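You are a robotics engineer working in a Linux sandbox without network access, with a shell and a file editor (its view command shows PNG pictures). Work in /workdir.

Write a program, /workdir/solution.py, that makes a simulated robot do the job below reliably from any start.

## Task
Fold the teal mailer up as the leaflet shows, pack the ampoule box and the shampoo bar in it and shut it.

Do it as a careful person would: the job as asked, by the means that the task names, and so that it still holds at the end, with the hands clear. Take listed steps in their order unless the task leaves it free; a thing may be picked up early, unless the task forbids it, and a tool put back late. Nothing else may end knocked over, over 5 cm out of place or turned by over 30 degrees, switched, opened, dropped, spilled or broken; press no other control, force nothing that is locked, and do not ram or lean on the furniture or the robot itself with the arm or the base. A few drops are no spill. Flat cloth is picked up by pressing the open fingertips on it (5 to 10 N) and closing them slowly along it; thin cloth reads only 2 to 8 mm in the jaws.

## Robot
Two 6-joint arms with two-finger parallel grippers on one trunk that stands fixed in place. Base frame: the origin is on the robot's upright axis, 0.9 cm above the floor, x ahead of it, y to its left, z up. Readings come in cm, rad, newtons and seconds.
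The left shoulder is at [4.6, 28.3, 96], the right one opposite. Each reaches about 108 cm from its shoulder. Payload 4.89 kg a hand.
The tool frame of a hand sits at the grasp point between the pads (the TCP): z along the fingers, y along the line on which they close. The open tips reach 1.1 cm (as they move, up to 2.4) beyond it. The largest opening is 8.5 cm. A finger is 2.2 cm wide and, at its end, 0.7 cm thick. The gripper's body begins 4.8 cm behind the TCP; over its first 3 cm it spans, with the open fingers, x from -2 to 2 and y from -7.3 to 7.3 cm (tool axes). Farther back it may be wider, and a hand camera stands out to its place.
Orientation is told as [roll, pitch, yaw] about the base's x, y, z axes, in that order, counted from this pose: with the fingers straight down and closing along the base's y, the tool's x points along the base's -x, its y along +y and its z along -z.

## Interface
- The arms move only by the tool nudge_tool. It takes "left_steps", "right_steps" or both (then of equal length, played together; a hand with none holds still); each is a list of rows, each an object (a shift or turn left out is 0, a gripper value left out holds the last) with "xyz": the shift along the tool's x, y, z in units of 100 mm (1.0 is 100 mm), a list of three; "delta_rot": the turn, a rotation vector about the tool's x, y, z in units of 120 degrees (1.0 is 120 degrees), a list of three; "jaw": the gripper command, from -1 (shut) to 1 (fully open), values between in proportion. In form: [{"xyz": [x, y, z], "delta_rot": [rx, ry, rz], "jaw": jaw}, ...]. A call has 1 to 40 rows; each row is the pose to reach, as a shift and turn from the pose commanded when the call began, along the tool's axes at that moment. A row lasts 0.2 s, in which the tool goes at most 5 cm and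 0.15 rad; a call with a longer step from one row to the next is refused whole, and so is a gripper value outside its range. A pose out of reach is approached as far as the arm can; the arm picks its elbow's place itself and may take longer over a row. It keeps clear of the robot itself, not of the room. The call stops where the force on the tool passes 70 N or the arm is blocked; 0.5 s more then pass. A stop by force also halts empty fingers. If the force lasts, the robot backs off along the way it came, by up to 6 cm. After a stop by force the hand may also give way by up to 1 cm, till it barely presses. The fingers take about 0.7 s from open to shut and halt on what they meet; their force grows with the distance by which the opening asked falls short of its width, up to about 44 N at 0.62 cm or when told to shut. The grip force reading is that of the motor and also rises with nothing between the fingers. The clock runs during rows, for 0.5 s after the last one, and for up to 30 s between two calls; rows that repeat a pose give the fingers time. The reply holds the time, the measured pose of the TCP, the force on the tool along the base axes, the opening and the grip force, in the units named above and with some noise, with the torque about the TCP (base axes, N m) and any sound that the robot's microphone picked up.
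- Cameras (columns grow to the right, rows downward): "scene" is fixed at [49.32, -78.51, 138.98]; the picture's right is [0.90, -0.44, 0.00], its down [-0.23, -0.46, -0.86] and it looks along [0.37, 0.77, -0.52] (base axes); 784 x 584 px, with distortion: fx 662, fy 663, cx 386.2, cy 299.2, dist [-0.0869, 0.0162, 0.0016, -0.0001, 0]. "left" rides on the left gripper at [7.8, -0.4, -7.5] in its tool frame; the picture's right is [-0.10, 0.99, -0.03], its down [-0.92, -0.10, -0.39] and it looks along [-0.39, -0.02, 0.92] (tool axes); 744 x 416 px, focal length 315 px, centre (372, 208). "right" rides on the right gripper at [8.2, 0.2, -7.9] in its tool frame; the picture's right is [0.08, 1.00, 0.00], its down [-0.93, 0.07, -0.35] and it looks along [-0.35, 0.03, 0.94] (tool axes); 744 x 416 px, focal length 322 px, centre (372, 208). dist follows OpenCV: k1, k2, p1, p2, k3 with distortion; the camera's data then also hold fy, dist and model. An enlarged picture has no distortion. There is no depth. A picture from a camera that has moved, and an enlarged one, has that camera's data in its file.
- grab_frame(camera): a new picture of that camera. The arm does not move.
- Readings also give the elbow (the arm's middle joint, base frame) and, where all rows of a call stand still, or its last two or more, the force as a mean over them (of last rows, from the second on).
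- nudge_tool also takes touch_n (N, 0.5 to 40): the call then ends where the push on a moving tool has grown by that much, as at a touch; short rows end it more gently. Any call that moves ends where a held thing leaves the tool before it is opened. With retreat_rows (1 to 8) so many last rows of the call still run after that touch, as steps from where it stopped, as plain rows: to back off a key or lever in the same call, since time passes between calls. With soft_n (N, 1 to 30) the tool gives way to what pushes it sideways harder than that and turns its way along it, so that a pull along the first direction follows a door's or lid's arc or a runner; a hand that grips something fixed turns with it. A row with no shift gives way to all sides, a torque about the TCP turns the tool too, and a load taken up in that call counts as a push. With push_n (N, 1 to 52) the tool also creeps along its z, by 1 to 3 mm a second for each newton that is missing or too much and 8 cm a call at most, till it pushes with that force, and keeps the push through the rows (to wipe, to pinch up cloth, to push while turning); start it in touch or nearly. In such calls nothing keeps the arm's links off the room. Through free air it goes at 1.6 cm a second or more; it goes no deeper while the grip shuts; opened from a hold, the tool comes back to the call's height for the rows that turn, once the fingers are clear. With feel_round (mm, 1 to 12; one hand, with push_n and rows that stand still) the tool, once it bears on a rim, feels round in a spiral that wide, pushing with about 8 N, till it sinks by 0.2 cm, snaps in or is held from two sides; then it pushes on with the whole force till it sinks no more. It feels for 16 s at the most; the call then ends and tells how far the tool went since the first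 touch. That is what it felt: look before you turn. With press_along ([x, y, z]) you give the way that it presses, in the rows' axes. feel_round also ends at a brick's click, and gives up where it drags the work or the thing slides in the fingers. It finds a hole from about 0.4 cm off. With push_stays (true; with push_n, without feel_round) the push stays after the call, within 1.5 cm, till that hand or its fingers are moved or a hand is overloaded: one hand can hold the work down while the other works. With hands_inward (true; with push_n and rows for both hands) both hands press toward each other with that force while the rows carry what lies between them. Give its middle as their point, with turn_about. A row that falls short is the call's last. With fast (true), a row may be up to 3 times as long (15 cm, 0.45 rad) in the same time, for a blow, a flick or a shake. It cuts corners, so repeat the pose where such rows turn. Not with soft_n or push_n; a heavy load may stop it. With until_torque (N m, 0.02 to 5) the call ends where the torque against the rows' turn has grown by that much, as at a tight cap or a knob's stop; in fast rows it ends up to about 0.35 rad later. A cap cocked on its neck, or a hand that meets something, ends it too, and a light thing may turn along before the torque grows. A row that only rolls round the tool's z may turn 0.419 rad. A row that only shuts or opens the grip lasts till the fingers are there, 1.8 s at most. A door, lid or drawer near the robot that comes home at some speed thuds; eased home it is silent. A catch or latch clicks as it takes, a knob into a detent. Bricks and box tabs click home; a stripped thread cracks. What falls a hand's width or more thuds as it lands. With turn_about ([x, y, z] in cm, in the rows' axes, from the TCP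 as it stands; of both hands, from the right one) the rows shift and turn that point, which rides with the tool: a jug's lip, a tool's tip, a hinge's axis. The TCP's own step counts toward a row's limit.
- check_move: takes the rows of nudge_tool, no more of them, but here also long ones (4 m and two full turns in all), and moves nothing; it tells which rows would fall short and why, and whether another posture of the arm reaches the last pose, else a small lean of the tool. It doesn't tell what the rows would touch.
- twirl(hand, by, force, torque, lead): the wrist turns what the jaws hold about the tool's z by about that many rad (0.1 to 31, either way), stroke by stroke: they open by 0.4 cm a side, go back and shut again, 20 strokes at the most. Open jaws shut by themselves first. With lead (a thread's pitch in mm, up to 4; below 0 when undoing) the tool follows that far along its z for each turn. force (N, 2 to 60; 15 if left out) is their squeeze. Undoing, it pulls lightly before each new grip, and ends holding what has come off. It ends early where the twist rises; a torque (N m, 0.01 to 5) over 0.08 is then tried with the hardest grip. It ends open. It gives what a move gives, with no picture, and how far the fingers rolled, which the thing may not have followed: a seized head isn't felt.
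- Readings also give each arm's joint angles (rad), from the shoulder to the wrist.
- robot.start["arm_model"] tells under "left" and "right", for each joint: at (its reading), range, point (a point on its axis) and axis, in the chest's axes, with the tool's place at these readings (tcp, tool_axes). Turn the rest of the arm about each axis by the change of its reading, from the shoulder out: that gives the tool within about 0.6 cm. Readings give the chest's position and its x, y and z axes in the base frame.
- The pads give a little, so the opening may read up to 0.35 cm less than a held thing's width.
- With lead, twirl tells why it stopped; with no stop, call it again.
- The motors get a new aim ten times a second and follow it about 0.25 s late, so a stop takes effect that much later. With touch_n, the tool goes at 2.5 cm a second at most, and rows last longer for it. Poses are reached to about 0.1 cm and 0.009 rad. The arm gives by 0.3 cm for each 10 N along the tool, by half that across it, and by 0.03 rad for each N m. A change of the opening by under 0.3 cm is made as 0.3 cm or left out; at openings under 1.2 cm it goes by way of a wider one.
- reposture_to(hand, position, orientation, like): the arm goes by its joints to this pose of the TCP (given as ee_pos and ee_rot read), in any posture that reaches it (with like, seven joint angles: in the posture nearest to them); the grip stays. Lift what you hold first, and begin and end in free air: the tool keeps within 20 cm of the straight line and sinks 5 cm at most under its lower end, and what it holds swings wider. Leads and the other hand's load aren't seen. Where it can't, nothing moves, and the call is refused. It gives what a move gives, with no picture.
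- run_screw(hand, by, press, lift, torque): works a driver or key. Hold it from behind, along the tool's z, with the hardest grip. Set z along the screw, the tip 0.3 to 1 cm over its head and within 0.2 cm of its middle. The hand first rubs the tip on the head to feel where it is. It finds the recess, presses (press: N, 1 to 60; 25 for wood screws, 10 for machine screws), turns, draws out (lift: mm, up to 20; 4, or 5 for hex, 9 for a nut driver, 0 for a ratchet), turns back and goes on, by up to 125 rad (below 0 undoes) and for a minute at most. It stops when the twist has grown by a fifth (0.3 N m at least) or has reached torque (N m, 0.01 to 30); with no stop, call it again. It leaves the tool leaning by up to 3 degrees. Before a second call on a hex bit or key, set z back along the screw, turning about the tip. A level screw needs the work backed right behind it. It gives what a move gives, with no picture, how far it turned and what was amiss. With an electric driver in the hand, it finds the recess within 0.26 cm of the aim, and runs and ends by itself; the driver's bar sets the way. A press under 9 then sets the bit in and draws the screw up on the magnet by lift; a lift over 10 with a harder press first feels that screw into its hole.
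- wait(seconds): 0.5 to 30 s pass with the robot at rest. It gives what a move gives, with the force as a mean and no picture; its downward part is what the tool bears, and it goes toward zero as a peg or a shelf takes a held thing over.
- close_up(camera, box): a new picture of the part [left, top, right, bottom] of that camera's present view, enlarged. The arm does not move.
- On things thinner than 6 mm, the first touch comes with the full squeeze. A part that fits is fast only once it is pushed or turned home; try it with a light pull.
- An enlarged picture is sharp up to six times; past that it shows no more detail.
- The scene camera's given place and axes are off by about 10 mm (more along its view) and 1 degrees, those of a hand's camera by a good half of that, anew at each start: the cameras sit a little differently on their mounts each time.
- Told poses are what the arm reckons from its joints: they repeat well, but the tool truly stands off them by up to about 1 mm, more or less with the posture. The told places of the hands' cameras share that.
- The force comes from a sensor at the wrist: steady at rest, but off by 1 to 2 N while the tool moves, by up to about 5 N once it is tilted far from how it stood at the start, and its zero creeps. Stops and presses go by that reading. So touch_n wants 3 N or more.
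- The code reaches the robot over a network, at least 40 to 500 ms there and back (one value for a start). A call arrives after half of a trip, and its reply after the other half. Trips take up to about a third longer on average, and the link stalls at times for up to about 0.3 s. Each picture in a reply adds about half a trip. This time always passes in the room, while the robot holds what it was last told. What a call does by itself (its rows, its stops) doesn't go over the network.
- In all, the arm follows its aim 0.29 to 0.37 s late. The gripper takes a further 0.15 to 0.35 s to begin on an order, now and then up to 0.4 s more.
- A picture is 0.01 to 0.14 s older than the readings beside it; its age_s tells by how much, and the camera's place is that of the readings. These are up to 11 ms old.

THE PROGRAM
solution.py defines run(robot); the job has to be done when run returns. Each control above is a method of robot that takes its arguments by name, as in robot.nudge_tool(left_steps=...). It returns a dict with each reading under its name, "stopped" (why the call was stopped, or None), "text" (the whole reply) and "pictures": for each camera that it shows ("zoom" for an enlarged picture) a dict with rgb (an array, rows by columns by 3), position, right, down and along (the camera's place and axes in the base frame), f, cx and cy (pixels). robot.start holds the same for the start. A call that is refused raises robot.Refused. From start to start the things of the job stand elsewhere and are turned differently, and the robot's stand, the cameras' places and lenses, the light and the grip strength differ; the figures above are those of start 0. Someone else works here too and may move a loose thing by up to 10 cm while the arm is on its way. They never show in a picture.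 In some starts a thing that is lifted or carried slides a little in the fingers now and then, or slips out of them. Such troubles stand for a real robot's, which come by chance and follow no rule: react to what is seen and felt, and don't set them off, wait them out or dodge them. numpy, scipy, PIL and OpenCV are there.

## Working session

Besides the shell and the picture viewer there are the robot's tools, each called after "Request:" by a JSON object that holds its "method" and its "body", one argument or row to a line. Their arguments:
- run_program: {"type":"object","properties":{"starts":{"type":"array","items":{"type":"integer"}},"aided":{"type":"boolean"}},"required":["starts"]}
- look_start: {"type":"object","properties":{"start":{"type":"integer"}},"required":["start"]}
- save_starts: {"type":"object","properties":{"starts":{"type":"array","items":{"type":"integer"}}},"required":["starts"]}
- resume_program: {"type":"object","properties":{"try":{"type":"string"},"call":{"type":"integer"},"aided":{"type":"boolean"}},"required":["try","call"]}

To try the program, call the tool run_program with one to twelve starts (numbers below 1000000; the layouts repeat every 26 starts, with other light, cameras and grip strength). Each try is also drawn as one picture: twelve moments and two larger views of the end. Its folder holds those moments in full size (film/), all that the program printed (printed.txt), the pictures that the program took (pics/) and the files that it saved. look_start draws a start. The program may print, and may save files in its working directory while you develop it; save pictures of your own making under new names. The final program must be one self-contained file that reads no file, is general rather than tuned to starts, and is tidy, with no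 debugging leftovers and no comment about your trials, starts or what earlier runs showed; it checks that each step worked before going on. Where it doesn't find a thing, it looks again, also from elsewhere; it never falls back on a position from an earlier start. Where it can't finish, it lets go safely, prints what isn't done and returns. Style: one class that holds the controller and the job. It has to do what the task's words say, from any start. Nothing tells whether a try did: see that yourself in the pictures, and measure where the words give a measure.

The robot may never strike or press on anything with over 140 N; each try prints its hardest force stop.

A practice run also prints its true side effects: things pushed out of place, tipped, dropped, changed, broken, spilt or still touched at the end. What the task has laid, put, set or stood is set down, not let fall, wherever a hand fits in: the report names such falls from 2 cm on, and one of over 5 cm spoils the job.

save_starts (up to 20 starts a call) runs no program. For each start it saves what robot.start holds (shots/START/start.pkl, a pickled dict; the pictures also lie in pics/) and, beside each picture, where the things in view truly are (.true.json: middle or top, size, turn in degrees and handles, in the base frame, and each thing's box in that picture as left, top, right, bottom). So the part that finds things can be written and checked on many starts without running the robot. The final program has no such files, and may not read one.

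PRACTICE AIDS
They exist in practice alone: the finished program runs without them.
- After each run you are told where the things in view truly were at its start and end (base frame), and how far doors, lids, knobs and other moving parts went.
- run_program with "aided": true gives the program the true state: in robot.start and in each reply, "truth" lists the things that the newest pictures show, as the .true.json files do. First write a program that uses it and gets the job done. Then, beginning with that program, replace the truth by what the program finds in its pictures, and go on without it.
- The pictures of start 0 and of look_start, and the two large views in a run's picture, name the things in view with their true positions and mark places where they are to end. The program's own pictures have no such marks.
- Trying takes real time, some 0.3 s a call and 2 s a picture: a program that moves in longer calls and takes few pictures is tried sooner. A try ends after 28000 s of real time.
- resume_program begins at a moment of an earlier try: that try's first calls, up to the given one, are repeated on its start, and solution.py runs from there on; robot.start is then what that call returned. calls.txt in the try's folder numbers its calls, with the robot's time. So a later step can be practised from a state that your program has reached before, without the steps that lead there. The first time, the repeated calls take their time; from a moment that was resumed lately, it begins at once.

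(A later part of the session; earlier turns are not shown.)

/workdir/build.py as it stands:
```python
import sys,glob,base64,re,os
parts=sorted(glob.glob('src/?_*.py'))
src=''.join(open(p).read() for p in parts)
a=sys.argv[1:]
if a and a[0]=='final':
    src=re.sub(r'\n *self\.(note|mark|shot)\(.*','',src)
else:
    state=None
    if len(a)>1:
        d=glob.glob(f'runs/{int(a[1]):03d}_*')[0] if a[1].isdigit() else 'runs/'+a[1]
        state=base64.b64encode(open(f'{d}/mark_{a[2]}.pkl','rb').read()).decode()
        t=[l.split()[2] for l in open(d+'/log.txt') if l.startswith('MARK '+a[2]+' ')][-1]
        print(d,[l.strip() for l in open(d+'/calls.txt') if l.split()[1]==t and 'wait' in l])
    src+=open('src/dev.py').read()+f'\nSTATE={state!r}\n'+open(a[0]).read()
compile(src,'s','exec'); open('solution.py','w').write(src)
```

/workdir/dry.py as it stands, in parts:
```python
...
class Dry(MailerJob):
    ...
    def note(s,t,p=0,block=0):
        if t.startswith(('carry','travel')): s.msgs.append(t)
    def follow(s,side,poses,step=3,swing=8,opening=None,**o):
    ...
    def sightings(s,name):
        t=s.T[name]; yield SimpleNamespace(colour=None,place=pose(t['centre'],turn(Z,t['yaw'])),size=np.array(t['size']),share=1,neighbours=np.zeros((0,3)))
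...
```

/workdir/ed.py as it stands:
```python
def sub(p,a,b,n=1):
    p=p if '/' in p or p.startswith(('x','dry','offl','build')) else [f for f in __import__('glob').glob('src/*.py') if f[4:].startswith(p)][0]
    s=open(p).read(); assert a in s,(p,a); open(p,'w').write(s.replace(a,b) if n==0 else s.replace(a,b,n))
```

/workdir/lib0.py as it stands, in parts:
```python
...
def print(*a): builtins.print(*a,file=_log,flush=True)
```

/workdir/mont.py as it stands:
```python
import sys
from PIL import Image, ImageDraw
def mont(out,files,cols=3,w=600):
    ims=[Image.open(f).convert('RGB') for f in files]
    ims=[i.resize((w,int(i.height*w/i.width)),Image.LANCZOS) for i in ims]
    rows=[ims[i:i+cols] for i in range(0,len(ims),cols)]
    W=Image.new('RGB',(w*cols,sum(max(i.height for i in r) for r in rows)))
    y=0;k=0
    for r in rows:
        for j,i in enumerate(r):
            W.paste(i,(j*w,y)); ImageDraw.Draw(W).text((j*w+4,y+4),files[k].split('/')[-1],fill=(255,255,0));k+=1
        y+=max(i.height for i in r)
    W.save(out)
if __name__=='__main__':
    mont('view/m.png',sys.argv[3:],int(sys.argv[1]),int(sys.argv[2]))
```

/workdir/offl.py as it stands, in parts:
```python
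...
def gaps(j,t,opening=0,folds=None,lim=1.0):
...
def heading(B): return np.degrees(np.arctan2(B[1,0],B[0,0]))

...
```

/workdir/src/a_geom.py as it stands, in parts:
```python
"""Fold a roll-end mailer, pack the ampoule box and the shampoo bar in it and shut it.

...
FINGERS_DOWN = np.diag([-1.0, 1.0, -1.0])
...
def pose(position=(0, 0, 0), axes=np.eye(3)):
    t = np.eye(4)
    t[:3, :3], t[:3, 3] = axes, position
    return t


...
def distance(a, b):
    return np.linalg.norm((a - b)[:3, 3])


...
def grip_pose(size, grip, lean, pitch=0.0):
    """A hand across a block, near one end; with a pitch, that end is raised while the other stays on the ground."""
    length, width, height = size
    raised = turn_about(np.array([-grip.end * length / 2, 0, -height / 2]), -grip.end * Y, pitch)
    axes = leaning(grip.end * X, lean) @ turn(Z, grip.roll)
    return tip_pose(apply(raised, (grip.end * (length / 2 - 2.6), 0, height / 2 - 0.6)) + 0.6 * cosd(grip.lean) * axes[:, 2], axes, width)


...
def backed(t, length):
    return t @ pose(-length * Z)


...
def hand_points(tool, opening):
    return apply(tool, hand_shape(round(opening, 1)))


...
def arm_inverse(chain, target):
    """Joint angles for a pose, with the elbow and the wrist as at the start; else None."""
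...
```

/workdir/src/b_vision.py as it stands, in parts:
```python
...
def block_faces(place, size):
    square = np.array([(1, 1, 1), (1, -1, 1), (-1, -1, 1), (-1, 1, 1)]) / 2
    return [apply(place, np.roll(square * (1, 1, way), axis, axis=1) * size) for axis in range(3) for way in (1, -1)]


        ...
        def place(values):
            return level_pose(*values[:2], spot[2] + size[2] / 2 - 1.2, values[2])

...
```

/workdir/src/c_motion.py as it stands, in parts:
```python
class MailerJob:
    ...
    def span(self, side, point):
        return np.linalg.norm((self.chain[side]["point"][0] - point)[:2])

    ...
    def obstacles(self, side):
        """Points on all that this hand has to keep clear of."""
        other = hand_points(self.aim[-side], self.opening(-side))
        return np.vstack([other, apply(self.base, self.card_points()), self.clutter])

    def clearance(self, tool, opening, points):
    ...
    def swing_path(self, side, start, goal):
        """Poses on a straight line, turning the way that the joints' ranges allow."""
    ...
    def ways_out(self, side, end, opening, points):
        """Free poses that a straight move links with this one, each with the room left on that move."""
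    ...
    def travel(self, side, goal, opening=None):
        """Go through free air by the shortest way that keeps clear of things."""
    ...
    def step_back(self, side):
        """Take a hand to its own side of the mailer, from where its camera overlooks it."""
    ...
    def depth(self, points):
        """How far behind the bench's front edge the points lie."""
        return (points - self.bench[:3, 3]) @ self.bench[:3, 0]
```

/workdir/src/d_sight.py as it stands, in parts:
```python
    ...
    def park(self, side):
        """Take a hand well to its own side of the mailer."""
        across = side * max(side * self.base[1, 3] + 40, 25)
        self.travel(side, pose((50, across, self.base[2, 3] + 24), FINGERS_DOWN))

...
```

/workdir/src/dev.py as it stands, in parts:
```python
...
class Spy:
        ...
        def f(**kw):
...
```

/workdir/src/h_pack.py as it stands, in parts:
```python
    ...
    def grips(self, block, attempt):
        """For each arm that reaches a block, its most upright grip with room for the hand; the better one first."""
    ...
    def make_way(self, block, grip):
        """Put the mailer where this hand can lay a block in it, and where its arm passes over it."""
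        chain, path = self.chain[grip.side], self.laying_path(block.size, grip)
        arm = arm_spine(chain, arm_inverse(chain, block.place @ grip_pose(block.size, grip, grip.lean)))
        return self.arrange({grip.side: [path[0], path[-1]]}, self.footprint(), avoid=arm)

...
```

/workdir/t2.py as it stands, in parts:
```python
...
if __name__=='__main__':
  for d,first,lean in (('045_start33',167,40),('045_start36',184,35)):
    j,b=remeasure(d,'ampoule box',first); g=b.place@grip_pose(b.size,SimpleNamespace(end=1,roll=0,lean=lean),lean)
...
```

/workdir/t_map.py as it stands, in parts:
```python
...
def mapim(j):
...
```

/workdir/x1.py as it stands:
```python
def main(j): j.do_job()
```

```bash
cd /workdir && cat > t5.py <<'E'
from dry import *
j=Dry('045_start36','flap')
j.note=lambda t,p=0,block=0: print('  ',t)
print(j.base[:3,3],heading(j.base),j.size, 'bench',j.bench[:3,3],heading(j.bench))
b=next(j.sightings('ampoule box')); print(b.place[:3,3],heading(b.place), j.depth(b.place[:3,3]), j.span(1,b.place[:3,3]), j.span(-1,b.place[:3,3]))
gs=j.grips(b,0)
for g in gs:
    r=j.make_way(b,g); print(g,r,j.base[:3,3],heading(j.base))
    if r: break
hold=b.place@grip_pose(b.size,g,g.lean)
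for k in (0,3,6): print(k,j.clearance(backed(hold,k),b.size[1]+2,j.obstacles(g.side)),gaps(j,backed(hold,k),b.size[1]+2,lim=3))
E
python3 t5.py; ls runs/045_start36 | head -30
```

```text
[75.10264947 26.53243694 77.54066899] -5.9843873088841555 [20.49988383 10.74081049  6.57324069] bench [68.43994182  0.         77.39995057] 6.5
[96.1 12.4 79.1] -130.0 28.885975181242095 94.83434240822255 105.23018815910194
   grip -18 [-1, 1, 0, 30]
   grip -7 [1, 1, 0, 25]
namespace(side=-1, end=1, roll=0, lean=30) False [75.10264947 26.53243694 77.54066899] -5.9843873088841555
   carry 5 4 10
namespace(side=1, end=1, roll=0, lean=25) True [79.61769589 31.07274043 77.54066899] 4.015612691115845
0 -0.1700982049952361 {'table': 1.5}
3 1.2598654270997771 {}
6 3.9412356470658905 {}
calls.txt
film
film.png
log.txt
looks.pkl
mark_back.pkl
mark_ears.pkl
mark_flap.pkl
mark_front.pkl
mark_handle.pkl
mark_lbe.pkl
mark_lfe.pkl
mark_lside.pkl
mark_lwing.pkl
mark_rbe.pkl
mark_rside.pkl
mark_sqf.pkl
mark_square.pkl
mark_survey.pkl
mark_wings.pkl
pics
printed.txt
solution.py
```

```bash
cd /workdir && cat >> t5.py <<'E'
pts=j.obstacles(g.side); goal=backed(hold,6)
print('goal',goal[:3,3],goal[:3,2],np.degrees(arm_inverse(j.chain[1],goal)).round())
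print('start',j.aim[1][:3,3],np.degrees(arm_inverse(j.chain[1],j.aim[1])).round())
own,ways=j.ways_out(1,goal,6,pts); print(own,[(w[:3,3].round(),round(s,1)) for w,s in ways])
own,w0=j.ways_out(1,j.aim[1],6,pts); print(own,[(w[:3,3].round(),round(s,1)) for w,s in w0])
for w,_ in ways: print([j.swing_path(1,a,w) is not None for a,_ in w0])
E
python3 t5.py | tail -8; cat t_map.py | head -30; python3 mont.py 1 900 runs/045_start36/pics/000_scene.png
```

```text
[True, True, True, True, True, True, True, True, True, True, True, True, True, True, True, True, True, True, True, True, True, True, True, True, True, True]
[True, True, True, True, True, True, True, True, True, True, True, True, True, True, True, True, True, True, True, True, True, True, True, True, True, True]
[True, True, True, True, True, True, True, True, True, True, True, True, True, True, True, True, True, True, True, True, True, True, True, True, True, True]
[True, True, True, True, True, True, True, True, True, True, True, True, True, True, True, True, True, True, True, True, True, True, True, True, True, True]
[True, True, True, True, True, True, True, True, True, True, True, True, True, True, True, True, True, True, True, True, True, True, True, True, True, True]
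[True, True, True, True, True, True, True, True, True, True, True, True, True, True, True, True, True, True, True, True, True, True, True, True, True, True]
[True, True, True, True, True, True, True, True, True, True, True, True, True, True, True, True, True, True, True, True, True, True, True, True, True, True]
[True, True, True, True, True, True, True, True, True, True, True, True, True, True, True, True, True, True, True, True, True, True, True, True, True, True]
from offl import *
import sys,time
ims=[]
def mapim(j):
    im=np.zeros((90,140,3),np.uint8); im[:]=(60,60,60)
    for p in j.clutter:
        r,c=int(125-p[0]),int(90-p[1]); h=p[2]-j.bench[2,3]
        if 0<=r<90 and 0<=c<140: im[r,c]=cv2.applyColorMap(np.uint8([[min(255,h*17)]]),cv2.COLORMAP_JET)[0,0]
    im=cv2.resize(im,None,fx=4,fy=4,interpolation=cv2.INTER_NEAREST)
    f=lambda P:np.int32(np.c_[90-P[:,1],125-P[:,0]]*4)
    for n,p in j.panels.items(): cv2.polylines(im,[f(apply(j.base@j.panel(n),p[3]))],True,(255,255,255))
    cv2.polylines(im,[f(apply(j.bench,[(0,-90,0),(0,120,0)]))],False,(0,255,255))
    return im
if __name__=='__main__':
  for s in (2,5,9,10,16,25):
    j,L=replay(f'041_start{s}','survey'); views=[asview(j,l) for l in L]
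    t=time.time(); j.learn_wood(views); j.map_bench(views); print(s,time.time()-t,len(j.clutter),j.bench[:3,3].round(1),heading(j.bench),np.round(j.bench_place(),1))
    ims.append(mapim(j))
  cv2.imwrite('view/m.png',np.vstack([np.hstack(ims[:3]),np.hstack(ims[3:])]))
```

View /workdir/view/m.png

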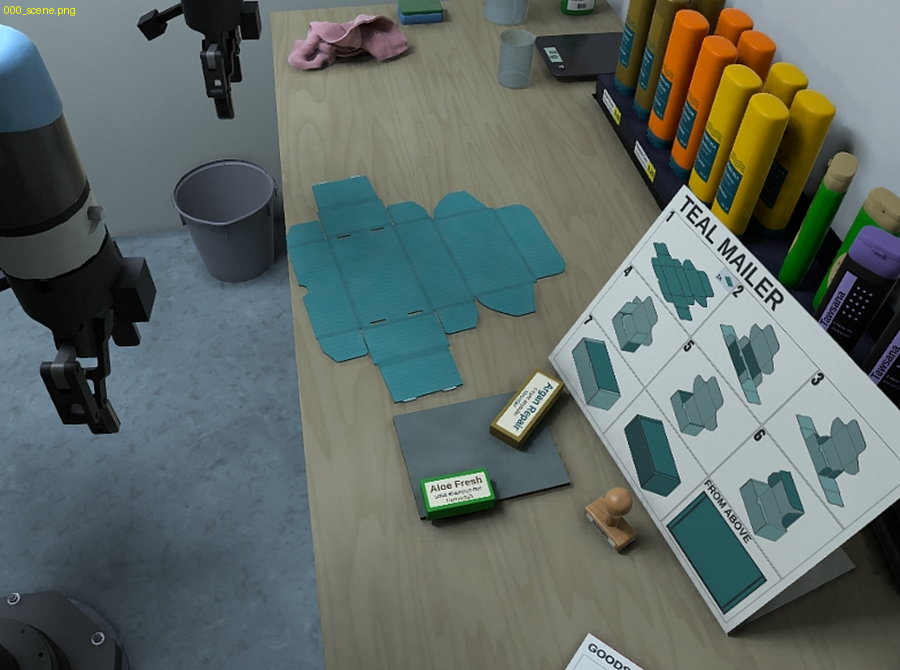

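```bash
cd /workdir && sed -i '$d' t5.py && cat >> t5.py <<'E'
from t_map import mapim
im=mapim(j); f=lambda P:np.int32(np.c_[90-P[:,1],125-P[:,0]]*4)
for p in f(hand_points(hold,6)): cv2.circle(im,tuple(p),1,(255,0,255))
cv2.polylines(im,[f(block_faces(b.place,b.size)[0])],True,(0,255,0))
cv2.imwrite('view/m.png',cv2.resize(im,None,fx=1.6,fy=1.6))
E
python3 t5.py | tail -4 | cut -c1-900 | sed 's/array//g; s/np.float64//g'
```

```text
goal [92.0267289   7.54566454 86.44152207] [ 0.27165378  0.32374437 -0.90630779] [ 19.  71.  24. 104. 113.  68.]
start [74.92687866 55.05306396 94.11390968] [ -29.   34.   76.  100.   70. -116.]
3.8711742577934753 [(([92.,  8., 86.]), 0.0), (([92.,  8., 90.]), 0.0), (([91.,  6., 90.]), 0.0), (([89.,  4., 96.]), 0.0), (([92., 11., 88.]), 0.0), (([91.,  7., 90.]), 0.0), (([90.,  7., 96.]), 0.0), (([ 89.,   7., 102.]), 0.0), (([89.,  7., 89.]), 0.0)]
9.0 [(([75., 55., 94.]), 0.0), (([75., 55., 98.]), 0.0), (([ 75.,  55., 104.]), 0.0), (([ 75.,  55., 110.]), 0.0), (([ 75.,  55., 116.]), 0.0), (([ 75.,  55., 122.]), 0.0), (([75., 57., 98.]), 0.0), (([ 75.,  59., 103.]), 0.0), (([ 75.,  61., 109.]), 0.0), (([ 74.,  63., 115.]), 0.0), (([ 74.,  66., 120.]), 0.0), (([75., 59., 95.]), 0.0), (([74., 65., 97.]), 0.0), (([74., 70., 99.]), 0.0), (([ 73.,  76., 100.]), 0.0), (([ 73.,  82., 102.]), 0.0), (([74., 55., 98.]), 0.0), (([ 73.,  55., 104.]), 0.0), (([ 72.,  55., 110.]), 0.0), (([ 71.,  55., 116.]), 0.0), (([ 69.,  55., 122.]), 0.0), (([72., 55., 97.]), 0.0), (([ 68.,  55., 101.]), 0.0), (([ 64.,  54., 105.]), 0.0), (([ 59.,  54., 110.]), 0.0), (([ 55.,  54., 114.]), 0.0)]
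```

View /workdir/view/m.png

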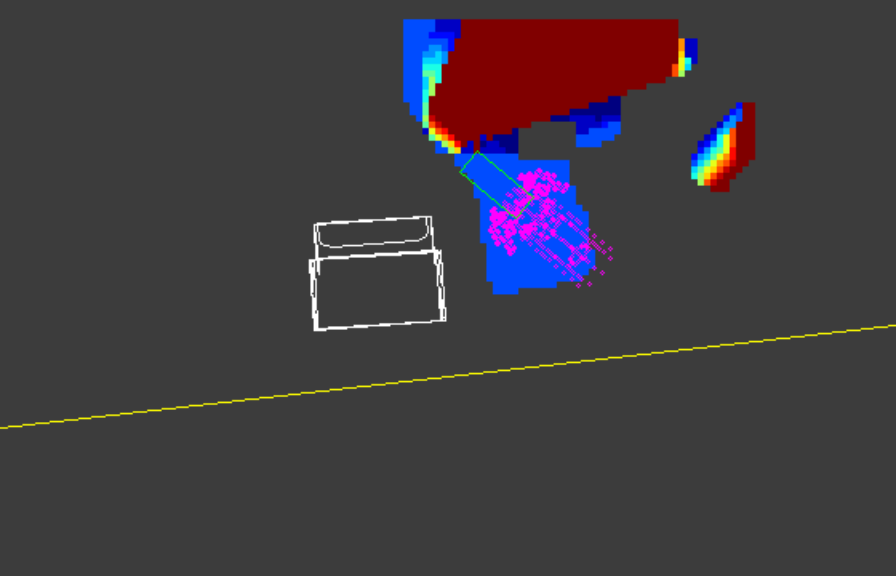

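```bash
cd /workdir && python3 - <<'E'
from ed import sub
sub('h_','''    def measure(self, side, block, range_):''','''    def give_way(self, side, block):
        """Take a hand out of the other one's way to a block."""
        if side * (block.place - self.base)[:3, 3] @ self.bench[:3, 1] > self.size[0] / 2:
            self.park(side)
        else:
            self.step_back(side)

    def measure(self, side, block, range_):''')
sub('h_','''        closes, coloured = [], True
        self.step_back(-side)''','''        closes, coloured = [], True
        self.give_way(-side, block)''')
sub('h_','''        self.step_back(-side)
        self.travel(side, block.place @ backed(hold, 6)''','''        self.give_way(-side, block)
        self.travel(side, block.place @ backed(hold, 6)''')
sub('d_','''        across = side * max(side * self.base[1, 3] + 40, 25)
        self.travel(side, pose((50, across, self.base[2, 3] + 24), FINGERS_DOWN))''','''        goal = pose((50, side * max(side * self.base[1, 3] + 40, 25), self.base[2, 3] + 24), FINGERS_DOWN)
        if distance(self.aim[side], goal) > 3:
            self.travel(side, goal)''')
E
sed -i "s/t.startswith(('carry','travel'))/t.startswith(('carry','travel','pass','grip '))/" dry.py
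python3 dry.py 045_start36:flap 045_start33:flap; python3 build.py x1.py
```

```text
045_start36:flap 
   pack('ampoule box',) 11s | grip -18 [-1, 1, 0, 30] | grip -7 [1, 1, 0, 25] | carry 5 4 10 | 
   pack('shampoo bar',) 10s | grip -48 [-1, -1, 0, 0] | grip -32 [1, -1, 0, 0]
045_start33:flap 
   pack('ampoule box',) 9s | grip -13 [-1, 1, 0, 35] | pass on -6 8 -20 | 
   pack('shampoo bar',) 3s | grip -38 [-1, -1, 0, 10] | grip -22 [1, -1, 0, 10] | carry -5 -12 20
```

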